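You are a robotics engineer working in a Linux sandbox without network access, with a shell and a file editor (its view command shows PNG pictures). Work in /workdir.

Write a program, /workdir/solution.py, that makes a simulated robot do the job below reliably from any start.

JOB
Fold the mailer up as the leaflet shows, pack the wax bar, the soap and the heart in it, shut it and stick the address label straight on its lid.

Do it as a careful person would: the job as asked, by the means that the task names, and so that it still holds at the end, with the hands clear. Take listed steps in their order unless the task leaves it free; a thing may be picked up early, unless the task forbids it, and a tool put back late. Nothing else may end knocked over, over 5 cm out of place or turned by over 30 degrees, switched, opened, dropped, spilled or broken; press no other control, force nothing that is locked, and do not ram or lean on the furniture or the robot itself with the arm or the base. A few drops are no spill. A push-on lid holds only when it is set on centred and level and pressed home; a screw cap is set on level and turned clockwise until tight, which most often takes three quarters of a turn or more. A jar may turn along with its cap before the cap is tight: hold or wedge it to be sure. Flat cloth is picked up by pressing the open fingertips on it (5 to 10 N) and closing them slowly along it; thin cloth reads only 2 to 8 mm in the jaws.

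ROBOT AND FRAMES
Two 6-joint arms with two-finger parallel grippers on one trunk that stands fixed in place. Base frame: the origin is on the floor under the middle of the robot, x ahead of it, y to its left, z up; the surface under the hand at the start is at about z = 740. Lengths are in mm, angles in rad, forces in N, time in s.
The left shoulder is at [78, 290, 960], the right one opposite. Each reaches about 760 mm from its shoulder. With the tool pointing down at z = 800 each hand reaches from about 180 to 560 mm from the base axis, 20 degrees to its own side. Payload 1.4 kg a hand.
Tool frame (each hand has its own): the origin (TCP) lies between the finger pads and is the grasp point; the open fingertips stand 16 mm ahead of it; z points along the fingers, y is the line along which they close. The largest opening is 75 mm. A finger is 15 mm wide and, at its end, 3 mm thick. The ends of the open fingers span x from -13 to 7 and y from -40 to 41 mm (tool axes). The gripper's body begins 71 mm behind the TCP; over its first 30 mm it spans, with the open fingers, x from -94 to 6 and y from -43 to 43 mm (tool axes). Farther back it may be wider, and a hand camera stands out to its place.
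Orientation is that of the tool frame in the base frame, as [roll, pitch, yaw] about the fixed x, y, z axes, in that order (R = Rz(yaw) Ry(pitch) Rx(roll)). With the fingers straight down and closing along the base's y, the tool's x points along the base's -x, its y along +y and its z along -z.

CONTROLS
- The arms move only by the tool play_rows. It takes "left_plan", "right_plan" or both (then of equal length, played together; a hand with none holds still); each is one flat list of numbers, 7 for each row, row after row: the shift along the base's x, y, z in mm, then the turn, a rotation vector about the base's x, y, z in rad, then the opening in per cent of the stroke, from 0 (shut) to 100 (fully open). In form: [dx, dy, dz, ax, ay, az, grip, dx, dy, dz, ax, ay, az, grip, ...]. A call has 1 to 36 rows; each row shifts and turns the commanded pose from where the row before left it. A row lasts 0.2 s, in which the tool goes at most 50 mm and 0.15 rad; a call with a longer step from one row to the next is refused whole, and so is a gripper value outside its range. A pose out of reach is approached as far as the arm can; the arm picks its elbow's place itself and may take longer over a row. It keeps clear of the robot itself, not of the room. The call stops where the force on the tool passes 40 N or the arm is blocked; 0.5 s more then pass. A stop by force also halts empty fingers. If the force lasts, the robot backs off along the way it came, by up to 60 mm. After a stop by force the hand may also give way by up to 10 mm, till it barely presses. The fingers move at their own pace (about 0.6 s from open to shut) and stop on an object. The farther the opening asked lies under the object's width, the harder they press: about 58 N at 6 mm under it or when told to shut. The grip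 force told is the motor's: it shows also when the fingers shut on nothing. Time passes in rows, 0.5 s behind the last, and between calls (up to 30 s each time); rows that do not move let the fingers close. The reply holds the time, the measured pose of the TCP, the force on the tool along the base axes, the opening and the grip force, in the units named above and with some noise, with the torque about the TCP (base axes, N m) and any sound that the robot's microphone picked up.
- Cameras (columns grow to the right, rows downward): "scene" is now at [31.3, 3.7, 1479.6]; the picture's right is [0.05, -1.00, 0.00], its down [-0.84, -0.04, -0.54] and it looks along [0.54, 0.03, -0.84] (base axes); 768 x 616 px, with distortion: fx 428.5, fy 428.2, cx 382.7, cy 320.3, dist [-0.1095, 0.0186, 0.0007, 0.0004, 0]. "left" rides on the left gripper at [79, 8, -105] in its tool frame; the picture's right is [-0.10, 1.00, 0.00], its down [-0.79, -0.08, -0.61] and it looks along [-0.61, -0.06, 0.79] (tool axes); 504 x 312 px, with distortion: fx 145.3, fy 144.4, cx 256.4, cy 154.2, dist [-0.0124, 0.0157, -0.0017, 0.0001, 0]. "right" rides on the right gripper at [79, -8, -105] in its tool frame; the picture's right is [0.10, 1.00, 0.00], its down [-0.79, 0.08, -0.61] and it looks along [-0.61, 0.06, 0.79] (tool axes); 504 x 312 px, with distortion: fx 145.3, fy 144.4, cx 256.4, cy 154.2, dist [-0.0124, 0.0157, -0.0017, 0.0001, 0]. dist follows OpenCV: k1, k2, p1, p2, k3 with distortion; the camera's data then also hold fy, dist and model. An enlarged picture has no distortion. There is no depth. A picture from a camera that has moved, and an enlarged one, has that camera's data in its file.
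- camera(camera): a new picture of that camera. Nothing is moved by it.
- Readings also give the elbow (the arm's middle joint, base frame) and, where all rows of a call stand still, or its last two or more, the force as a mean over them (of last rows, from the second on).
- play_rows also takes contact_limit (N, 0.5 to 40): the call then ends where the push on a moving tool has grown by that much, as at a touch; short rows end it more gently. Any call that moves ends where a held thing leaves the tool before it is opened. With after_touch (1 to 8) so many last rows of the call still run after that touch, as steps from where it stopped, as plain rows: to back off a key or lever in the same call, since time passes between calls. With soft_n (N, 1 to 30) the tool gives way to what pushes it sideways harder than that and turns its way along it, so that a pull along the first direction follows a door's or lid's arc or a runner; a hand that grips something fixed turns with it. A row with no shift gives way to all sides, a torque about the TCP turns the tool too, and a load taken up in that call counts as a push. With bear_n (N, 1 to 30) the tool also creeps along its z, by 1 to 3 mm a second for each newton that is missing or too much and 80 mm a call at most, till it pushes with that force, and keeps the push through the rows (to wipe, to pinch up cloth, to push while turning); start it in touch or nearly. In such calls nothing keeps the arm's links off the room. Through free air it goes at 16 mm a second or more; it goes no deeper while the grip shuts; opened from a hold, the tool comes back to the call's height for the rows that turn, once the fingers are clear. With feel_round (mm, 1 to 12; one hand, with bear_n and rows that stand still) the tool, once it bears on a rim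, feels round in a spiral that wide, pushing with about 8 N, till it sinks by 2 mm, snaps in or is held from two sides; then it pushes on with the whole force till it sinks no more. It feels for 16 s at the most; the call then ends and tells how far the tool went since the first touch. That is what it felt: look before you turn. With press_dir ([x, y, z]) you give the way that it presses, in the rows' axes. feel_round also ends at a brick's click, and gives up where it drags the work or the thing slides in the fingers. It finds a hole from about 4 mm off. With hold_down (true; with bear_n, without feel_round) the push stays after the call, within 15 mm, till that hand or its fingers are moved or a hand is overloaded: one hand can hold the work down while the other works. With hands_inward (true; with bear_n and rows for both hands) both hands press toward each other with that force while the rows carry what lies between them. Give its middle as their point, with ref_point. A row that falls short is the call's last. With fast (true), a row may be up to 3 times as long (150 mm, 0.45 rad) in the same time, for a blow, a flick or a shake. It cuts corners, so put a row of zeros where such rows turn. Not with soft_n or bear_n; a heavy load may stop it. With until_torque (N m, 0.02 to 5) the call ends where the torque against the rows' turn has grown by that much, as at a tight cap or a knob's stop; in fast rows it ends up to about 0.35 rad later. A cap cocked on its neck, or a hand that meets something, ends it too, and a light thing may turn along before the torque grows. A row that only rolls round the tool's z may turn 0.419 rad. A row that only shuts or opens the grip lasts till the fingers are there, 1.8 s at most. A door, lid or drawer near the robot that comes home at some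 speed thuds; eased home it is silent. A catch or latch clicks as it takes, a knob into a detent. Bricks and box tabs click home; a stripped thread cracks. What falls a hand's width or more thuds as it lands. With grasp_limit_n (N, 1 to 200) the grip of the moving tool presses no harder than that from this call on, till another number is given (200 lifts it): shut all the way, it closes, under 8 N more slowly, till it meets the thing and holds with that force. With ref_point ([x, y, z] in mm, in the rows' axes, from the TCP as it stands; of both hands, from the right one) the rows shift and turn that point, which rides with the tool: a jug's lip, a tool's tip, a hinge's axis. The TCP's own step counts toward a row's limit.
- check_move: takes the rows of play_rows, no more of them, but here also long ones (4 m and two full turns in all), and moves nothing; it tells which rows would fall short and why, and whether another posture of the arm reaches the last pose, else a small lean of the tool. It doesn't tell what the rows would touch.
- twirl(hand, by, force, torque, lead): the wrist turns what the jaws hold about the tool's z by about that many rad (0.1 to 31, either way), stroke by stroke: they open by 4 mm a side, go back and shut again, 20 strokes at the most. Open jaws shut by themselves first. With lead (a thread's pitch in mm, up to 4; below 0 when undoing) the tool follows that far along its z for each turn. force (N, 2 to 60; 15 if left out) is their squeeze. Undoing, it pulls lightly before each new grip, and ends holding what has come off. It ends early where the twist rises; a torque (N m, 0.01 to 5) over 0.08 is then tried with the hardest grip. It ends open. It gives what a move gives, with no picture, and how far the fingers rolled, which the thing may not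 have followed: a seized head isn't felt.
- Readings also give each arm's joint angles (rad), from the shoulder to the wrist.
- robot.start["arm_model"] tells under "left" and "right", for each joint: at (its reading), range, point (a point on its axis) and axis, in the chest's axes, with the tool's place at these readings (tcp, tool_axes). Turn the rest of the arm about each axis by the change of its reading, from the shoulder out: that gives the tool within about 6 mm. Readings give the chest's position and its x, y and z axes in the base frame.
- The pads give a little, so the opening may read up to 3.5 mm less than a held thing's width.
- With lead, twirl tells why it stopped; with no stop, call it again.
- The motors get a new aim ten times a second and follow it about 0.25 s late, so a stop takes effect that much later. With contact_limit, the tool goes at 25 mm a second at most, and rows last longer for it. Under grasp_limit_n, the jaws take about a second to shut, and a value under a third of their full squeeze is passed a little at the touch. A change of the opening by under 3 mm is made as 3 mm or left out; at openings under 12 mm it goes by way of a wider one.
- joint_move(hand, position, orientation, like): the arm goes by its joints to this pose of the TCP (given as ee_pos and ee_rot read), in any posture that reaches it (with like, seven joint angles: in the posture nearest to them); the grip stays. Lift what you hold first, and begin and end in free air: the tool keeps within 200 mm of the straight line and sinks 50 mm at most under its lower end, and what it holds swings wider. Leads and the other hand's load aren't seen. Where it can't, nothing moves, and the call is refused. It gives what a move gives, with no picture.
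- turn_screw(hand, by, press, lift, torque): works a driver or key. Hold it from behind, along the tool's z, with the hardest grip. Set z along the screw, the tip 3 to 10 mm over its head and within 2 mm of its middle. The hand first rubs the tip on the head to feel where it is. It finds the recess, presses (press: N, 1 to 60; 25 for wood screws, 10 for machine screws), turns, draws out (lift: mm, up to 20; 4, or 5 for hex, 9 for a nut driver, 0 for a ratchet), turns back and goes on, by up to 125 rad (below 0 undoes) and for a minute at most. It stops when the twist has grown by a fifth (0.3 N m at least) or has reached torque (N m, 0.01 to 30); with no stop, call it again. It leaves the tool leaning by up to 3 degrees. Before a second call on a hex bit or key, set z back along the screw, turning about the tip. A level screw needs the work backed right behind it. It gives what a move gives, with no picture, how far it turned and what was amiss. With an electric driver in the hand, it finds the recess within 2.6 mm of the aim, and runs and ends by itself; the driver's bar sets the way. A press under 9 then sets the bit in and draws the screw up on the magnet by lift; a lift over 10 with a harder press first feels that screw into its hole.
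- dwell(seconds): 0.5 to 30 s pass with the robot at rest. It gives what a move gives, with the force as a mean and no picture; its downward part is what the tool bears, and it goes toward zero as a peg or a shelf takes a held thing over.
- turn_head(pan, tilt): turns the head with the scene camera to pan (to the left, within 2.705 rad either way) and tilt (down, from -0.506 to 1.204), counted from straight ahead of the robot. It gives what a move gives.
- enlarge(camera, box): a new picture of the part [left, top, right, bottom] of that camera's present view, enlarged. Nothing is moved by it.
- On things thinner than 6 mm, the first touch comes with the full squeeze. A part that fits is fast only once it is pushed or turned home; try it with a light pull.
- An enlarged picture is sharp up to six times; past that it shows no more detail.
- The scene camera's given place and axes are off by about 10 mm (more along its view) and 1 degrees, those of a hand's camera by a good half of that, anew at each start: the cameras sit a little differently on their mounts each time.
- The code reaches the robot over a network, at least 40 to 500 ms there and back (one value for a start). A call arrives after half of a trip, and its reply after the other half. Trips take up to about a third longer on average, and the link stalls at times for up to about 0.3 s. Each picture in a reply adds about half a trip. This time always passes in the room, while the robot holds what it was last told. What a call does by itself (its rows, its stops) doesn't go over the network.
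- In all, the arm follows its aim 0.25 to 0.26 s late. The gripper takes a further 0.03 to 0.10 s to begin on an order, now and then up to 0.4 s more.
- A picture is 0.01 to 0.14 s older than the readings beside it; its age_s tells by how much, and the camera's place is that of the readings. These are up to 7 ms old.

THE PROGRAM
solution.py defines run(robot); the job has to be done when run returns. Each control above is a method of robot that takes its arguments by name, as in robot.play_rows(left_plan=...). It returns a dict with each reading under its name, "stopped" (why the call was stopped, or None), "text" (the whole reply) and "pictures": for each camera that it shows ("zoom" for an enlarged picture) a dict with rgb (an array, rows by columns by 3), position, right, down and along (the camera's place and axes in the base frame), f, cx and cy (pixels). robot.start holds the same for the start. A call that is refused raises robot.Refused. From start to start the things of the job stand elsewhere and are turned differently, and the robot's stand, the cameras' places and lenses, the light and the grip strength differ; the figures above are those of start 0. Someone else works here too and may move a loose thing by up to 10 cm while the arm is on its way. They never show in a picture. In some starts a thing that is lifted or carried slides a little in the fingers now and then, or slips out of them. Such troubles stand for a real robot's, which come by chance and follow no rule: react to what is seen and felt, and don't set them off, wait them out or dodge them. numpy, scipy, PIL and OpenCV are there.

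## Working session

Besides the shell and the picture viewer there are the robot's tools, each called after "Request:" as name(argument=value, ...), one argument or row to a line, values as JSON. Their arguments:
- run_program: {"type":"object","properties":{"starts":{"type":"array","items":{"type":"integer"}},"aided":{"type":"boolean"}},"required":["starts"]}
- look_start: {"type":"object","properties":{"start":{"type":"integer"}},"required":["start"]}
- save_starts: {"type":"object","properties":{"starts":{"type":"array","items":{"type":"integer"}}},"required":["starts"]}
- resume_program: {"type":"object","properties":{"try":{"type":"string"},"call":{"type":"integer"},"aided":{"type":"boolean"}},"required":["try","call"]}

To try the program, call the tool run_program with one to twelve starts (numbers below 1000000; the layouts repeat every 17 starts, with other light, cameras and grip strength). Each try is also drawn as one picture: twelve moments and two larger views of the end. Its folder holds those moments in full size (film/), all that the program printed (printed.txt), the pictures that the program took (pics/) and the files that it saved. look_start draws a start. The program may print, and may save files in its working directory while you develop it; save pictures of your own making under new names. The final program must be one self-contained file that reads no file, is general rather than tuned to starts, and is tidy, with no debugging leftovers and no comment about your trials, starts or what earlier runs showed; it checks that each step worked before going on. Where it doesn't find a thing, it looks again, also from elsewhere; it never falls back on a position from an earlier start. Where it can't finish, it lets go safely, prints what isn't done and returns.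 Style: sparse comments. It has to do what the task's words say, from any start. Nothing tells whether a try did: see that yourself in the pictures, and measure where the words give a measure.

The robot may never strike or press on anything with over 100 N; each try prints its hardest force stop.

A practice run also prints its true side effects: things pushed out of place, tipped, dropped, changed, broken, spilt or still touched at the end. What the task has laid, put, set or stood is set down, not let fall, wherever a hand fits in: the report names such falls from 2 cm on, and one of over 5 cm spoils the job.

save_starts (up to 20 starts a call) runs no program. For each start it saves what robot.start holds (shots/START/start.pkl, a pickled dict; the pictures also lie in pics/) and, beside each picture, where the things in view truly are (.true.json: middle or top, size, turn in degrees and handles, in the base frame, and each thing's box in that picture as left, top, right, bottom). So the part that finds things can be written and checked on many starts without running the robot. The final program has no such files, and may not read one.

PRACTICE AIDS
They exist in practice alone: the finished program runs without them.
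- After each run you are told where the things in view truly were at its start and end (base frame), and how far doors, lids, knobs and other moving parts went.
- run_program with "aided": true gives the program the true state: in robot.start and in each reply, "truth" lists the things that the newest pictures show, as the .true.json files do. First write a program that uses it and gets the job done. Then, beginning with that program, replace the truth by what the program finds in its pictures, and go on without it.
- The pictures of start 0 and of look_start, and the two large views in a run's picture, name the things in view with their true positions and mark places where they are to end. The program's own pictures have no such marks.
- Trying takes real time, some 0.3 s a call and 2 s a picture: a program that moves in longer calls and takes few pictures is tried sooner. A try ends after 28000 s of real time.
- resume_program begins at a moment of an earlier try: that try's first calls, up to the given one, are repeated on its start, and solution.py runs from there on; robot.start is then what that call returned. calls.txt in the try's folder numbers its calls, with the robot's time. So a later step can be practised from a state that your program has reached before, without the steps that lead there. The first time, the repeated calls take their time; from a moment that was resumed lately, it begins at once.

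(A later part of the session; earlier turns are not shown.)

```bash
cd /workdir && cat src/rig.py src/bench.py
```

```text
# Hand poses are those of the fingertips' end, 16 mm ahead of the TCP.
TIP = pose((0, 0, 16.0))
DEG = math.pi / 180
PARK = {h: pose((240, 450 * SIDE[h], 960), turn(Z, 35 * SIDE[h]) @ DOWN) for h in HANDS}


class Failed(Exception):
    pass


def expect(good, otherwise):
    if not good:
        raise Failed(otherwise)


def frame(z, y):
    z = unit(z)
    y = unit(y - z * np.dot(y, z))
    return np.column_stack([np.cross(y, z), y, z])


def blend(a, b, s):
    return pose(a[:3, 3] * (1 - s) + b[:3, 3] * s, rot(rotvec(b[:3, :3] @ a[:3, :3].T) * s) @ a[:3, :3])


def shifted(t, d):
    return pose(t[:3, 3] + d, t[:3, :3])


class Arm:
    """One arm's true kinematics: joint offsets, sag, the base's and the camera's mounting."""

    SPREAD = vec(1, 2, 2, 5, 2, 1.5, 25, 6, 10, 1, 1, 1, 5, 5, 5, 0.7, 0.7, 0.7, 0.1, 0.1, 0.3, 0.5)
    EXPECTED = np.concatenate([np.zeros(18), (0.03, -0.05, 0.5, 1.0)])

    def __init__(self, hand):
        self.hand = hand
        self.x = self.EXPECTED.copy()
        self.mount = None
        self.shots = []
        self.tip_ray = None

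    def load(self, q):
        t, p, a = chain(self.hand, q)
        masses = ((1.2, (p[1] + p[2]) / 2), (1.0, (p[2] + p[3]) / 2), (0.45, p[4]), (0.4, p[5]), (0.7, apply(t, (-40, 0, -90))))
        m, c = vec(*[m for m, _ in masses]), vec(*[c for _, c in masses])
        return vec(*[9.81e-3 * np.cross(m[j - 1:] @ (c[j - 1:] - p[j]), -Z) @ a[j] for j in range(1, 5)])

    def base(self, x):
        foot = pose((60, 300 * SIDE[self.hand], 919))
        return foot @ nudge(np.concatenate([x[6:9], x[9:12] * DEG])) @ inv(foot)

    def slack(self, x, load):
        return (x[:6] + np.concatenate([[0], x[18:22] * load, [0]])) * DEG

    def tip(self, q, x=None, load=None):
        x = self.x if x is None else x
        return self.base(x) @ chain(self.hand, q + self.slack(x, self.load(q) if load is None else load))[0] @ TIP

    def lens(self, x=None):
        x = self.x if x is None else x
        return self.mount @ nudge(np.concatenate([x[12:15], x[15:18] * DEG]))

    def joints(self, t):
        """Joint readings that put the fingertips at t, and the room left to the joints' limits."""
        q, room = solve_arm(self.hand, inv(self.base(self.x)) @ t @ inv(TIP))
        q = q - self.slack(self.x, self.load(q))
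        return q, min(room + 0.1 if room > -0.1 and q[2] > 0.25 else room, (q - Q_MIN).min(), (Q_MAX - q).min())

    def lever(self, q):
        """Joint torques in N m for each newton that the fingertips exert."""
        t, p, a = chain(self.hand, q)
        return np.cross(a, (t @ TIP)[:3, 3] - p) / 1000

    def fit(self):
        def error(x):
            lens, out = self.lens(x), [0.5 * (x - self.EXPECTED) / self.SPREAD]
            for q, load, seen, _ in self.shots:
                t, s = self.tip(q, x, load), seen @ inv(lens)
                out += [t[:3, 3] - s[:3, 3], cv2.Rodrigues(t[:3, :3] @ s[:3, :3].T)[0].ravel() * 3 / DEG]
            if self.tip_ray is not None:
                v = apply(inv(lens), (5.5, 0, 0))
                out.append((v[:2] - self.tip_ray * v[2]) * (3, 1))
            return np.concatenate(out)

        fit = optimize.least_squares(error, self.x, loss="soft_l1", x_scale=self.SPREAD, max_nfev=12)
        self.x = fit.x
        return np.linalg.norm(fit.fun[22:22 + 6 * len(self.shots)].reshape(-1, 6), axis=1)


class Way:
    """A point on a hand's path: the fingertips' pose, the gap of the jaws and the force to exert."""

    def __init__(self, t=None, gap=None, force=(0, 0, 0)):
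        self.t, self.gap, self.force = t, gap, np.asarray(force, float)

    def after(self, last):
        return Way(last.t if self.t is None else self.t, last.gap if self.gap is None else self.gap, self.force)


class Rig:
    """Moves both hands to true poses and takes pictures whose cameras are placed truly."""

    GAIN = vec(80, 80, 80, 10, 10, 10)
    FLEX = vec(0, 0.03, 0.03, 0.7, 0.9, 0.9) * DEG
    STICTION = vec(0.2, 0.3, 0.3, 0.22, 0.2, 0.2) * DEG

    def __init__(self, robot):
        self.robot = robot
        self.reply = robot.start
        self.arm = {h: Arm(h) for h in HANDS}
        self.way, self.sent, self.aim, self.lead = {}, {}, {}, {}
        self.scene_fix = np.eye(4)
        self.scene = None
        self.clicked = False
        for h in HANDS:
            self.rest(h, self.width(h))
            self.arm[h].mount = inv(self.reading(h) @ TIP) @ View(robot.start["pictures"][h]).given

    def rest(self, hand, gap):
        self.way[hand], self.sent[hand] = Way(self.at(hand), gap), self.reading(hand)
        self.aim[hand], self.lead[hand] = self.joints(hand), np.zeros(6)

    def reading(self, hand):
        return pose(self.reply[hand + "_ee_pos"], Rotation.from_euler("xyz", self.reply[hand + "_ee_rot"]).as_matrix())

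    def joints(self, hand):
        return solve_arm(hand, self.reading(hand))[0]

    def at(self, hand):
        q = self.joints(hand)
        return self.arm[hand].tip(q - self.FLEX * self.GAIN * (self.aim.get(hand, q) - q))

    def tip(self, hand):
        return self.at(hand)[:3, 3]

    def width(self, hand):
        return self.reply[hand + "_grip_width"]

    def force(self, hand):
        """What the fingertips exert, from how far the joints trail their aim."""
        q = self.joints(hand)
        return np.linalg.lstsq(self.arm[hand].lever(q) / self.GAIN[:, None], self.aim[hand] - q, rcond=None)[0]

    def legs(self, paths):
        paths = {h: p if isinstance(p, list) else [p] for h, p in paths.items() if p is not None}
        here = {h: self.way[h] for h in paths}
        for i in range(max(map(len, paths.values()))):
            ways = {h: p[min(i, len(p) - 1)] for h, p in paths.items()}
            there = {h: (w if isinstance(w, Way) else Way(w)).after(here[h]) for h, w in ways.items()}
            yield here, there
            here = there

    def move(self, paths, step=30.0, **options):
        """Goes straight from point to point of each hand's path, by step mm a row. Tells whether it got to the end."""
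        rows = []
        for here, there in self.legs(paths):
            n = max(max(np.linalg.norm(b.t[:3, 3] - here[h].t[:3, 3]) / step, np.linalg.norm(b.force - here[h].force) / 3,
                        np.linalg.norm(rotvec(b.t[:3, :3] @ here[h].t[:3, :3].T)) / min(0.13, 0.03 + 0.007 * step))
                    for h, b in there.items())
            n = max(1, math.ceil(n - 1e-6))
            for s in np.arange(1, n + 1) / n:
                rows.append({h: Way(blend(here[h].t, b.t, s), here[h].gap * (1 - s) + b.gap * s, here[h].force * (1 - s) + b.force * s)
                             for h, b in there.items()})
        return self.play(rows, **options)

    def travel(self, paths, **options):
        """Goes through free air from point to point by the joints, so that every pose on the way can be reached."""
        rows = []
        for here, there in self.legs(paths):
            ends = {h: [np.clip(self.arm[h].joints(w[h].t)[0], Q_MIN + 0.02, Q_MAX - 0.02) for w in (here, there)] for h in here}
            n = math.ceil(max(np.abs((b - a) / (0.09, 0.1, 0.1, 0.12, 0.12, 0.13)).max() for a, b in ends.values()) + 1e-6)
            for s in np.arange(1, n + 1) / n:
                rows.append({h: Way(self.arm[h].tip(a + (b - a) * s), there[h].gap) for h, (a, b) in ends.items()})
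        return self.play(rows, **options)

    def play(self, rows, holding=False, **options):
        """Plays the rows. Card that yields in the jaws is told as a loss too: that ends the rows only when holding."""
        hands, steps = list(rows[0]), []
        sent, aim, lead = dict(self.sent), dict(self.aim), dict(self.lead)
        for number, row in enumerate(rows):
            last, d = dict(sent), {}
            for h, way in row.items():
                q = self.arm[h].joints(way.t)[0]; low_room(self, h, way.t)
                q = q + self.arm[h].lever(q) @ way.force * (1 / self.GAIN + self.FLEX)
                q = np.clip(q, Q_MIN + 0.015, Q_MAX - 0.015)
                aim[h], lead[h] = q, np.clip(lead[h] + 2 * (q - aim[h]), -self.STICTION, self.STICTION)
                sent[h] = chain(h, q + lead[h])[0]
                d[h] = np.concatenate([sent[h][:3, 3] - last[h][:3, 3], rotvec(sent[h][:3, :3] @ last[h][:3, :3].T)])
            n = math.ceil(max(max(np.linalg.norm(v[:3]) / 49, np.linalg.norm(v[3:]) / 0.147, 1e-3) for v in d.values()))
            steps += [(number, {h: (d[h] / n, row[h], blend(last[h], sent[h], (k + 1) / n), aim[h], lead[h]) for h in hands}) for k in range(n)]
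        for i in range(0, len(steps), 36):
            numbers, part = zip(*steps[i:i + 36])
            plans = {h + "_plan": [float(v) for s in part for v in (*s[h][0], np.clip(s[h][1].gap / 0.75, 0, 100))] for h in hands}
            self.ask("play_rows", **plans, **options)
            for h in hands:
                _, self.way[h], self.sent[h], self.aim[h], self.lead[h] = part[-1][h]
            stopped = self.reply["stopped"] or ""
            if stopped or "out of reach" in self.reply["text"]:
                # A stop also takes the push from the hand that has no rows.
                pushing = {h: w for h, w in self.way.items() if stopped and h not in hands and w.force.any()}
                for h in HANDS if stopped else hands:
                    self.rest(h, self.way[h].gap)
                if pushing:
                    self.move(pushing)
                at = re.search(r"in row (\d+)", stopped)
                if holding or not at or "left the tool" not in stopped:
                    return False
                return self.play(rows[numbers[min(int(at[1]), len(numbers)) - 1] + 1:] or rows[-1:], len(rows) == 1, **options)
        return True

    def settle(self, hand, target, within=1.0, axes=np.eye(3), tries=3):
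        """Shifts the aim until the fingertips are at the target along the given axes."""
        for _ in range(tries):
            miss = (target - self.tip(hand)) @ axes.T @ axes
            if np.linalg.norm(miss) < within:
                break
            way = self.way[hand]
            self.move({hand: Way(shifted(way.t, 0.8 * miss), force=way.force)})

    def catch_up(self, hand):
        """Rows are relative: where a hand in free air is far from its aim, sends it there by its joints."""
        aim = self.sent[hand]
        if np.linalg.norm(self.reading(hand)[:3, 3] - aim[:3, 3]) > 11:
            log('CATCH UP', hand, self.reading(hand)[:3, 3] - aim[:3, 3])
            self.ask("joint_move", hand=hand, position=aim[:3, 3].tolist(), orientation=Rotation.from_matrix(aim[:3, :3]).as_euler("xyz").tolist())

    def ask(self, control, **arguments):
        reply = getattr(self.robot, control)(**arguments)
        self.clicked |= "click" in reply["text"]
        if "left_ee_pos" in reply:
            self.reply = reply
        return reply

    def grip(self, hand, gap, **options):
        self.move({hand: Way(gap=gap, force=self.way[hand].force)}, **options)

    def scene_view(self):
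        self.scene = View(self.ask("camera", camera="scene")["pictures"]["scene"])
        self.scene.pose = self.scene.given @ self.scene_fix
        return self.scene

    def close_up(self, point, radius):
        s = self.scene
        uv = s.project(point)
        half = radius * s.f[0] / np.linalg.norm(point - s.pose[:3, 3]) * vec(1, s.h / s.w)
        box = np.clip(np.concatenate([uv - half, uv + half]), 0, (s.w, s.h, s.w, s.h))
        view = View(self.ask("enlarge", camera="scene", box=[int(v) for v in box])["pictures"]["zoom"])
        view.pose = s.pose
        return view

    def hand_view(self, hand, box=None):
        if box is None:
            view = View(self.ask("camera", camera=hand)["pictures"][hand])
        else:
            view = View(self.ask("enlarge", camera=hand, box=box)["pictures"]["zoom"])
        view.pose = self.at(hand) @ self.arm[hand].lens()
        return view

    def look_at(self, point):
        d = point - vec(30, 0, 1480)
        pan, tilt = math.atan2(d[1], d[0]), math.atan2(-d[2], math.hypot(d[0], d[1]))
        self.ask("turn_head", pan=pan, tilt=min(tilt, 1.2))
        return self.scene_view()


def backed(t, back, up=0.0):
    return shifted(t @ pose((0, 0, -back)), up * Z)


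def about(crease, angle):
    return crease @ pose((0, 0, 0), turn(Y, -angle)) @ inv(crease)


def lies_at(mailer, place, within):
    return np.linalg.norm(mailer.place[:3, 3] - place[:3, 3]) < within and abs(wrap(yaw_of(mailer.place) - yaw_of(place))) < within / 2


def curve(x, table):
    values = np.array(list(table.values()), float)
    return np.apply_along_axis(lambda column: np.interp(x, list(table), column), 0, values)


class Bench:
    """The mailer as last seen, and the hands' ways told in its coordinates. With side -1, left and right are swapped."""

    def __init__(self, rig, mailer, edge):
        self.rig, self.mailer, self.edge, self.tries = rig, mailer, edge, 0
        self.turn_to(R)

    def turn_to(self, hand):
        self.worker, self.holder, self.side = hand, OTHER[hand], -SIDE[hand]

    def way(self, p, lean, force=(0, 0, 0), gap=0.0, off=(0, 0, 0)):
        s, place = self.side, self.mailer.place
        t = hand_pose(vec(s, 1, 1) * p, s * lean[0], lean[1], 90 + s * (lean[2] - 90))
        return Way(place @ t @ pose(-vec(1, s, 1) * off), gap, place[:3, :3] @ (vec(s, 1, 1) * force))

    def name(self, part):
        return part if part in PANELS else self.worker + " " + part

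    def on(self, part, p, angles=None):
        """The point p of the flat blank, and the part's inward normal, with the creases at these angles."""
        flip = vec(self.side, 1, 1)
        t = Mailer(np.eye(4), self.mailer.angle | {self.name(n): a for n, a in (angles or {}).items()}).poses()[self.name(part)]
        return flip * apply(t, flip * p), flip * t[:3, 2]

    def push(self, part, angles, p, lean, force=0.0, **more):
        """The fingertips at the point p of a part as it stands at these angles, pushing it on."""
        point, normal = self.on(part, p, angles)
        return self.way(point, lean, force * normal, **more)

    def fold(self, hand, ways, hold=4.0):
        """Pushes along the ways, adding force across the tool where the fingertips are pushed aside, and holds the last."""
        rig, extra = self.rig, np.zeros(3)
        for way in ways:
            rig.move({hand: Way(way.t, way.gap, way.force + extra)}, 6)
            miss, axis = way.t[:3, 3] - rig.tip(hand), way.t[:3, 2]
            extra = 0.75 * extra + 0.06 * (miss - axis * (miss @ axis))
            extra *= min(1.0, 2.5 / np.linalg.norm(extra))
            if DEEP: rig.close_up(rig.tip(hand), 80); show(rig, 'fold ' + angles(rig.robot)[0], self.mailer.place, [hand])
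        if hold:
            rig.ask("dwell", seconds=hold)

    def standing(self):
        """Points on what stands up of the mailer."""
        dots = self.mailer.dots()[::2]
        return np.concatenate([dots[dots[:, 2] > TABLE + 8], [self.mailer.place[:3, 3]]])

    def bring(self, hand, way, load=0):
        """Takes the hand, with a load of that radius, through free air to the way, round the mailer, the other arm and what stands about."""
        rig, arm = self.rig, self.rig.arm[hand]
        other = Shape(rig.arm[OTHER[hand]], rig.at(OTHER[hand]), rig.width(OTHER[hand]))
        dots, gap = self.standing(), max(way.gap, rig.way[hand].gap, rig.width(hand))

        def room(q):
            shape = Shape(arm, arm.tip(q), gap)
            balls = shape.balls()
            low = balls[:, 2] - balls[:, 3] - TABLE
            stands = np.minimum(np.maximum(balls[:, 1] - balls[:, 3] + 260, low - 80), self.edge + 500 - balls[:, 0] - balls[:, 3])
            near = min(shape.distance(dots).min(), np.linalg.norm(dots - shape.t[:3, 3], axis=1).min() - load)
            return vec(near, shape.apart(other) - 10, shape.off_trunk(), low.min() - 15, stands.min())

        start, end = (np.clip(arm.joints(t)[0], Q_MIN + 0.02, Q_MAX - 0.02) for t in (rig.way[hand].t, way.t))
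        near = [np.minimum(room(q), 22) - 2 for q in (start, end)]
        dice, best = np.random.RandomState(0), (-1e9, None)
        for i in range(80):
            bend = dice.randn(2, 6) * 0.35 + dice.randn(6) * 0.5 + (0, -0.9, -0.6, 0.9, 0, 0)
            vias = start + (end - start) * np.sort(dice.rand(2, 1), 0) + bend * min(i * 0.03, 0.6)
            path = [start, *np.clip(vias, Q_MIN + (0.1, 0.1, 0.5, 0.1, 0.3, 0.1), Q_MAX - (0.1, 0.1, 0.1, 0.15, 0.3, 0.1)), end] if i else [start, end]
            worst = 0.0
            for q in (a + (b - a) * s for a, b in zip(path, path[1:]) for s in np.linspace(1, 0, int(np.abs(b - a).max() * 10) + 2)[:-1]):
                wanted = np.minimum(np.minimum(*[n + 25 * np.abs(q - e).max() for n, e in zip(near, (start, end))]), 20)
                worst = min(worst, (room(q) - wanted).min())
                if worst <= best[0]:
                    break
            best = max(best, (worst, path), key=lambda b: b[0])
            if worst == 0:
                break
        if i: log('go', hand, i, best[0])
        return rig.travel({hand: [Way(arm.tip(q), way.gap) for q in best[1][1:-1]] + [way]}, holding=load > 0)

    def go(self, hand, way):
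        self.bring(hand, way)
        expect(not self.rig.reply["stopped"] and np.linalg.norm(self.rig.tip(hand) - way.t[:3, 3]) < 25, "an arm was held up on its way")

    def parked(self, hand):
        return np.linalg.norm(self.rig.tip(hand) - PARK[hand][:3, 3]) < 40

    def unmoved(self):
        """Tells whether the mailer still lies where it did."""
        before = self.mailer
        self.look()
        if not lies_at(self.mailer, before.place, 12):
            return False
        self.mailer = before
        return True

    def approach(self, hand, way):
        self.go(hand, way)
        expect(not self.parked(OTHER[hand]) or self.unmoved(), "the mailer has been moved")

    def press(self, hand, p, lean, force, gap=0.0):
        """Holds the mailer down at p with the shut fingers."""
        down = self.way(p, lean, gap=gap)
        self.approach(hand, Way(backed(down.t, 20, 60), gap))
        self.rig.move({hand: backed(down.t, 6, 10)})
        self.rig.move({hand: [down, Way(force=-force * Z)]}, 8)

    def leave(self, hand, back=20, up=60, gap=None):
        rig = self.rig
        here = rig.at(hand)
        rig.way[hand] = Way(here, rig.way[hand].gap, rig.force(hand))
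        rig.move({hand: [here, Way(gap=gap), backed(here, 12), backed(here, back), backed(here, back, up)]}, 25)

    def park(self, *hands):
        for hand in (hands or HANDS) * 3:
            if not self.parked(hand):
                self.bring(hand, Way(PARK[hand], 0))
                self.rig.catch_up(hand)

    def look(self, *creases, radius=260):
        """Finds the mailer's place and the angles of the given creases, each within its range, anew."""
        rig = self.rig
        view = rig.close_up(apply(self.mailer.place, (0, 30, 60)), radius)
        hidden = arm_mask(view, shapes_now(rig))

        groups = [[self.name(n) for n in c[0].split("+")] for c in creases]

        def fit(mailer):
            mailer = fit_mailer([(view, hidden)], mailer, [], (14, 8))[0]
            for i, (_, *angles) in enumerate(creases):
                mailer = scan_crease(view, hidden, mailer, groups[i], angles, sum(groups[i + 1:], []))
            return fit_mailer([(view, hidden)], mailer, sum(groups, []))

        best = fit(self.mailer)
        if best[1] < 0.7:
            best = max(best, fit(search_mailer(view, hidden, self.mailer)), key=lambda b: b[1])
        log('look', best[1], brief(best[0]), *angles(rig.robot)); keep(overlay(view, best[0], hidden))
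        if best[1] > 0.25:
            self.mailer = best[0]
        else:
            expect(radius < 400, "the mailer is not to be made out")
            self.look(*creases, radius=420)
        return self.mailer.angle

    def carry(self, hand, place, tilt=np.eye(4)):
        """Slides the mailer, held in the hand, to another place and tilts it there. Gives the hand's pose without the tilt."""
        rig, start = self.rig, self.mailer.place
        held = inv(start) @ rig.way[hand].t
        rig.move({hand: [blend(start, place, s) @ held for s in np.linspace(0, 1, 5)] + [place @ tilt @ held]}, 12)
        self.mailer = Mailer(place, self.mailer.angle)
        return place @ held
```

```bash
cd /workdir && cat src/fold.py src/shut.py
```

```text
GRIP = 15


def raise_back(b, most):
    """Rolls a finger under the end of the tuck, lifts the lid on it and pushes the back wall over."""
    rig = b.rig

    def roll(p, lean, force=(0, 0, 0), lean_x=0):
        return b.way(p, (lean_x, lean, 180), force, off=(0, -2, 0))

    def lifted(angle, lean, y=293, push=3, lean_x=0):
        p = b.on("tuck", (-30, y, 0), {"back": angle, "lid": angle, "tuck": angle / 4})[0]
        inward = unit(vec(-30, 59, 0) - p)
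        return roll(p, lean, push * inward + 0.1 * angle * np.cross(inward, X), lean_x)

    def at(angle, force=0.0):
        return b.push("back", {"back": angle}, (-30, 104, -1.5), (0, max(135 - angle, 5), 180), force)

    b.press(R, (-25, -42, 2), (-1, -53, 179), 15)
    if b.mailer.angle["back"] < 25:
        b.go(L, roll((-30, 303, 45), -20))
        rig.move({L: [roll((-30, 302, 15), -20), roll((-30, 301, 0), -20), roll((-30, 301, 0), -20, (0, 0, -2))]}, 8)
        rig.move({L: [roll((-30, 294, 0), lean, force) for lean, force in ((-20, (0, -1, -2)), (-20, (0, -4, -2)), (-20, (0, -3, -0.5)), (-5, (0, -3, -0.5)))]
                     + [lifted(0.5, 5), lifted(1.5, 20), lifted(2.5, 56), lifted(4, 62, 275, 1)]}, 4)
        rig.move({L: [lifted(8, 62, 275, 0, -20), b.way((-30, 255, 80), (-33, 65, 183))]}, 8); Q(b, 'under', (0, 90, 10), [L])
        if b.look(("back", 0, 40), ("lid", 0, 30), ("tuck", 0, 20))["back"] < 6:
            b.leave(L)
            return b.leave(R)
        rig.move({L: [b.way((-30, y, z), lean) for y, z, lean in ((226, 91, (-32, 72, 185)), (181, 87, (-28, 72, 185)), (135, 87, (-24, 71, 180)),
                                                                  (102, 80, (-15, 57, 180)), (73, 68, (-10, 45, 180)))]}, 10)
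    else:
        b.go(L, Way(backed(at(b.mailer.angle["back"] - 20).t, 50), 0))
    rig.move({R: Way(force=-20 * Z)})
    rig.move({L: [at(a, 2) for a in (85, 100, 112, 125)] + [at(138, 8), at(most, 12)]}, 12)
    rig.ask("dwell", seconds=4); Q(b, 'over', (0, 50, 40), [L])
    rig.move({L: [at(a) for a in (140, 130, 115, 100, 85)] + [b.way((-30, 120, 50), (-10, 55, 180)), b.way((-30, 200, 120), (-10, 45, 180))]}, 14)
    b.mailer = b.mailer.bent({"back": 85, "lid": 0, "tuck": 0, "left back ear": -15, "right back ear": -15})
    b.leave(R)


def raise_front(b):
    rig, a = b.rig, b.mailer.angle
    grab = b.push("tuck", {}, (-30, 275, CARD / 2), (-25, 90 - a["back"] - a["lid"] - a["tuck"], 180), gap=50)
    b.approach(L, Way(backed(grab.t, 50), 50))
    rig.move({L: grab}, 15)
    rig.grip(L, 0, grasp_limit_n=GRIP)
    expect(rig.width(L) > 1, "the tuck is not in the fingers")
    level_again = b.carry(L, level(425, 45, -25), about(PANELS["back"].crease, -24))
    low = (0, -54, 180)
    b.go(R, b.way((-35, -140, 40), low))
    rig.move({R: [b.way((-35, -135, 7), low), b.way((-35, -102, 5), low)]}, 12)
    rig.move({L: level_again}, 10)
    b.leave(L, 50, 10, gap=40)
    b.press(L, (-30, 16, 2), (-22, 3, 180), 22, 16)
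    b.look(("front", 5, 35), ("back", 65, 95))
    over_front(b)


def over_front(b):
    rig = b.rig

    def at(angle, force=0):
        return b.push("front", {"front": angle}, (-35, -103, -1.5), (0, -np.interp(angle, (30, 70, 90, 110, 130), (56, 36, 28, 36, 50)), 180), force)

    rig.move({R: [at(20, 4), at(45, 5)]}, 8)
    b.fold(R, [at(a, np.interp(a, (65, 100, 130, 140), (5.5, 3.3, 3.3, 8))) for a in range(50, 141, 10)]); S(b, 'over')
    rig.move({R: [at(a) for a in (130, 110, 90, 65)] + [b.way((-35, -140, 75), (0, -45, 180))]}, 14)
    b.leave(L)


def hold_front(b, x, lean):
    """Pinches the front wall with the hand that doesn't work on this side, and stands the wall up."""
    rig, hand, angle = b.rig, b.holder, b.mailer.angle["front"]
    grab = b.push("front", {}, (x, -96, CARD / 2), (lean, 0, 180), gap=36)
    grab.t = pose(grab.t[:3, 3], about(b.mailer.crease("front"), angle - 90)[:3, :3] @ grab.t[:3, :3])
    b.approach(hand, Way(backed(grab.t, 25, 35), 36))
    rig.move({hand: grab}, 12)
    rig.grip(hand, 0, grasp_limit_n=GRIP)
    expect(rig.width(hand) > 1, "the front wall is not in the fingers")
    if angle < 86:
        rig.move({hand: about(b.mailer.crease("front"), 87 - angle) @ grab.t})
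        b.mailer.angle["front"] = 87


def fold_ears(b):
    rig, hand = b.rig, b.worker
    ears = {"front ear": ((137, -92, -2), {0: (35, -18, -6), 40: (41, -22, -12), 80: (52, -7, -11), 120: (46, 5, -10), 160: (36, 10, -10)}),
            "back ear": ((140, 85, -2), {30: (55, 5, -70), 60: (60, -6, -68), 75: (57, -16, -45), 90: (54, -12, -15),
                                         120: (43, -20, -10), 160: (39, -25, -18)})}
    for ear, (p, leans) in ears.items():
        def at(angle, force=0.0):
            return b.push(ear, {ear: angle}, p, curve(angle, leans), force)

        now = b.mailer.angle[b.name(ear)]
        if now > 82:
            continue
        before = at(now - 25)
        b.go(hand, Way(backed(before.t, 45, 15), 0))
        rig.move({hand: [before, at(now, 1)]}, 12)
        b.fold(hand, [at(a, curve(a, {75: 2.0, 100: 1.2})) for a in (*range(0, 151, 15), 160) if a > now + 5]); S(b, ear)
        rig.move({hand: [at(a) for a in (150, 125, 100)] + [shifted(backed(at(85).t, 20), 50 * Z)]}, 14); S(b, 'rest')
        b.mailer.angle[b.name(ear)] = 98


def side_way(b, outer, over, force=0.0):
    """The inner finger on the side flap, with the outer wall at one angle and the inner wall turned on from it by another."""
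    total = outer + over
    gap = curve(total, {70: 0, 110: 60, 180: 60, 225: 44, 250: 28})
    lean = curve(total, {30: 50, 70: 40, 100: 30, 180: 20, 225: 10, 250: 3})
    top = min(0.7 * over, 90)
    return b.push("inner", {"outer": outer, "top": top, "inner": over - top}, (208, -35, -1.5), (lean, curve(total, {60: 0, 120: -10}), -90), force,
                  gap=gap, off=(0, gap / 2, 0))


def raise_side(b):
    """Raises the outer side wall and breaks the creases at its top."""
    rig, hand = b.rig, b.worker
    held = rig.way[b.holder].t
    rig.move({b.holder: shifted(pose(held[:3, 3], turn(b.mailer.place[:3, 1], -6 * b.side) @ held[:3, :3]), 22 * Z)}, 10)
    low = (49, 0, -90)
    b.go(hand, b.way((255, -38, 40), low))
    rig.move({hand: [b.way((246, -38, 8), low), b.way((212, -38, 7), low)]}, 12); Q(b, 'under')
    rig.move({b.holder: [held, Way(force=-12 * Z)]}, 8); Q(b, 'down')
    b.fold(hand, [side_way(b, a, 10, 1.5) for a in range(10, 91, 16)] + [side_way(b, 90, a, 3) for a in range(25, 101, 15)], 2)
    Q(b, 'up')
    back = [side_way(b, *a) for a in ((90, 80), (80, 55), (60, 35), (35, 25))]
    rig.move({hand: back + [shifted(back[-1].t, 60 * Z)]}, 14); Q(b, 'rest')


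def stand_back(b):
    """Pushes the back wall upright by the lid's wing; only then do its ears fit under the side wall's top."""
    rig, hand, back = b.rig, b.worker, b.mailer.angle["back"]

    def at(angle, force=0.0):
        return b.push("wing", {"back": angle}, (120, 184, -1), (55, -12, 0), force, gap=60, off=(0, -30, 0))

    b.go(hand, Way(backed(at(back - 6).t, 45), 60))
    rig.move({hand: [at(back - 6), at(back, 0.5), at(91, 1.2), at(91, 1.2)]}, 5); Q(b, 'stand', (0, 60, 60))
    rig.move({hand: [at(80), backed(at(80).t, 45)]}, 8)


def roll_side(b):
    """Holds the outer wall shut with one finger, rolls the inner wall over with the other and draws its tabs into the slots."""
    rig, hand = b.rig, b.worker

    def cup(over, outer=90, force=(-2, 0, -3)):
        top = min(0.65 * over, 90)
        angles = {"outer": outer, "top": top, "inner": over - top}
        inner = b.on("inner", (207, -35, 0), angles)[0]
        outer = b.on("outer", (98.25 + curve(over, {50: 54, 90: 42, 135: 28, 160: 22}), -35, 0), angles)[0]
        dx, _, dz = outer - inner
        return b.way((inner + outer) / 2, (math.degrees(math.atan2(-dz, dx)), -12, -90), force, math.hypot(dx, dz))

    def astride(gap, z, lean=0, force=(-0.5, 0, 0)):
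        return b.way((98.5 + (62 - z) * max(-lean, 0) * DEG - max(gap, 9) / 2, -35, z), (lean, -12, -90), force, gap)

    first = cup(60, 85, (0, 0, 0))
    before = pose(apply(about(b.mailer.crease(b.name("outer")), b.mailer.angle[b.name("outer")] - 95), first.t[:3, 3]), first.t[:3, :3])
    b.go(hand, Way(shifted(before, b.mailer.place[:3, :3] @ (36 * b.side, 0, 12)), first.gap))
    rig.move({hand: [before, first, cup(65, 90, (-2, 0, -1))]}, 10, grasp_limit_n=25); Q(b, 'cup')
    b.fold(hand, [cup(over) for over in range(80, 129, 16)], 0); Q(b, 'over')
    rig.move({hand: [astride(44, 26, 12), astride(40, 13), astride(40, 13, -11), astride(31, 13, -11)]}, 5); Q(b, 'low')
    for _ in range(3):
        rig.move({hand: [astride(22, 13, -9), astride(12, 13.5, -5), astride(0, 14, -1), astride(0, 14, 2), astride(0, 14, 2)] + [astride(0, 14)] * 3}, 2); Q(b, 'shut')
        if rig.width(hand) < 11:
            break
    wall = apply(inv(b.mailer.place), rig.tip(hand))[0] * b.side

    def along(z, gap, force=0):
        return b.way((wall, -35, z), (0, -12, -90), (0, 0, -force), gap)

    rig.move({hand: [Way(gap=15)] * 2 + [along(18, 15)]}, 8); Q(b, 'open')
    rig.grip(hand, 0, grasp_limit_n=4); Q(b, 'light')
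    rig.move({hand: [along(4, 0, 20), along(4, 0, 20), along(5, 0)]}, 3); Q(b, 'down')
    rig.move({hand: [along(5, 20), along(8, 40), along(40, 60), b.way((110, -35, 125), (15, -12, -90), gap=70)]}, 12, grasp_limit_n=GRIP); Q(b, 'off')


def seat_side(b):
    """Presses on the side wall's top till the tabs click."""
    rig, hand = b.rig, b.worker

    def at(z, force=0):
        return b.way((95, -22, z), (-2, -18, 0), (0, 0, -force))

    b.approach(hand, at(90))
    rig.move({hand: at(74)}, 8)
    rig.settle(hand, at(74).t[:3, 3])
    rig.move({hand: [Way(shifted(rig.way[hand].t, -9 * Z), force=-f * Z) for f in (0, 5)]}, 6); Q(b, 'on')
    for force in (12, 19, 26):
        if force < 20 or not rig.clicked:
            rig.move({hand: Way(force=-force * Z)}); Q(b, 'f%d' % force)
    b.leave(hand); Q(b, 'off')


def fold_tuck(b):
    rig, hand, a = b.rig, b.worker, b.mailer.angle
    flat = inv(b.mailer.bent({"back": 90, "lid": 0, "tuck": 0}).poses()["tuck"]) @ b.way((50, 59, 211), (50, 0, 0)).t

    def at(tuck, lid=0.0):
        return b.mailer.bent({"tuck": tuck, "lid": a["lid"] + lid}).poses()["tuck"] @ flat

    b.go(hand, Way(backed(at(a["tuck"]), 30, 15), 40))
    rig.move({hand: at(a["tuck"])}, 12)
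    rig.grip(hand, 0, grasp_limit_n=25); Q(b, 'pinch', (0, 40, 190))
    rig.move({hand: [at(tuck, -tuck / 12) for tuck in np.linspace(a["tuck"], 93, 8)]}, 10)
    rig.ask("dwell", seconds=3); Q(b, 'over', (0, 40, 190)); S(b, 'over', (0, 20, 130))
    rig.move({hand: [at(75, -3), at(50)]}, 12); Q(b, 'back', (0, 40, 190))
    b.leave(hand, 35, 15, gap=40)
    a["tuck"] = 45


def twist_wing(b):
    """Breaks the wing's crease in a pinch: a push on the flat wing would bend the lid instead."""
    rig, hand, now = b.rig, b.worker, b.mailer.angle[b.name("wing")]
    flat = b.push("wing", {"wing": 0}, (124, 192, CARD / 2), (57, -b.mailer.angle["lid"], 0)).t

    def at(angle):
        return about(b.mailer.crease(b.name("wing")), angle) @ flat

    b.go(hand, Way(backed(at(now), 40), 44))
    rig.move({hand: at(now)}, 12)
    rig.grip(hand, 0, grasp_limit_n=25); Q(b, 'pinch', (87 * b.side, 30, 130))
    rig.move({hand: [at(a) for a in np.linspace(now, 78, 6)] + [Way()] * 3}, 10); Q(b, 'twist', (87 * b.side, 30, 130))
    rig.move({hand: [at(55), at(38), Way(gap=30), Way(), backed(at(38), 40)]}, 12); Q(b, 'free', (87 * b.side, 30, 130))
    b.mailer.angle[b.name("wing")] = 35


def fold_wing(b, most=158):
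    rig, hand = b.rig, b.worker

    def at(angle, force=0.0):
        return b.push("wing", {"wing": angle}, (133, 180, -2), (57, curve(angle, {-25: 8, 0: 12, 30: 10, 120: -20, 155: -38}), 0), force)

    if b.mailer.angle[b.name("wing")] < 30:
        twist_wing(b)
    now = b.mailer.angle[b.name("wing")]
    b.go(hand, Way(backed(at(now - 30).t, 35), 0))
    rig.move({hand: [at(now - 30), at(now, 0.7)]}, 12)
    b.fold(hand, [at(a, curve(a, {45: 1.5, 75: 2.6, 100: 1.9})) for a in (*range(50, most - 7, 15), most) if a > now]); S(b, 'wing', (0, 20, 130))
    rig.move({hand: [at(a) for a in (most - 12, 120, 95)] + [backed(at(80).t, 30, 10)]}, 14); Q(b, 'rest', (87 * b.side, 30, 130))
    b.mailer.angle[b.name("wing")] = 90


def shut_lid(b):
    """Wedges the corner of lid and tuck between the fingers and leads it down until the tuck is behind the front wall."""
    rig, hand = b.rig, b.worker

    def corner(lid, tuck, across=0.0, along=0.0, gap=None):
        """The front finger on the tuck, pushing across and along the lid, and the rear one on the lid or a gap away."""
        def tips(angle):
            return [b.on(part, (10, 236.9 + d, 0), {"lid": lid, "tuck": angle})[0] for part, d in (("lid", -26), ("tuck", 42))]

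        rear, front = tips(max(tuck, 112))
        span, normal = rear - front, b.on("lid", Z, {"lid": lid})[1]
        gap = gap or np.linalg.norm(span)
        way = b.way(tips(tuck)[1] + gap / 2 * unit(span), (33, 0, 0), across * normal + along * np.cross(X, normal), gap)
        way.t = pose(way.t[:3, 3], turn(b.mailer.place[:3, 0], math.degrees(math.atan2(span[2], span[1]))) @ way.t[:3, :3])
        return way

    def pressing(lid, force):
        return b.push("lid", {"lid": lid, "tuck": 100}, (10, 205, 0), (22, -25, 0), force, gap=62, off=(0, -31, 0))

    lid = b.mailer.angle["lid"]
    b.approach(hand, Way(backed(corner(lid, 22, gap=66).t, 10, 10), 66))
    rig.move({hand: [corner(lid, 35, gap=66), corner(lid + 1, 60, 0.5, 1.5, 66), corner(lid + 3, 85, 0, 3, 64), corner(lid + 4, 106, 0, 4, 58)]}, 8); V(b, 'pushed', False)
    rig.move({hand: [corner(lid + 4, 112, 0, 4)] * 3 + [corner(lid + 4, 121, 0, 3)] * 5}, grasp_limit_n=25); V(b, 'wedged', False)
    rig.move({hand: [corner(a, 121, 2.2, curve(a, {20: 3.0, 60: 1.5})) for a in np.linspace(lid + 4, 68, 7)[1:]]}, 6); V(b, 'led', False)
    rig.move({hand: [pressing(a, f) for a, f in ((72, 2.5), (72, 2.5), (80, 3.5), (90, 4))]}, 6); V(b, 'down', False)
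    for f in (8, 14):
        rig.move({hand: Way(force=-f * Z)}); Q(b, 'f', (0, -50, 60))
    rig.ask("dwell", seconds=3)
    height = rig.tip(hand)[2] - TABLE
    b.leave(hand); Q(b, 'off', (0, -50, 60))
    return height < 60
```

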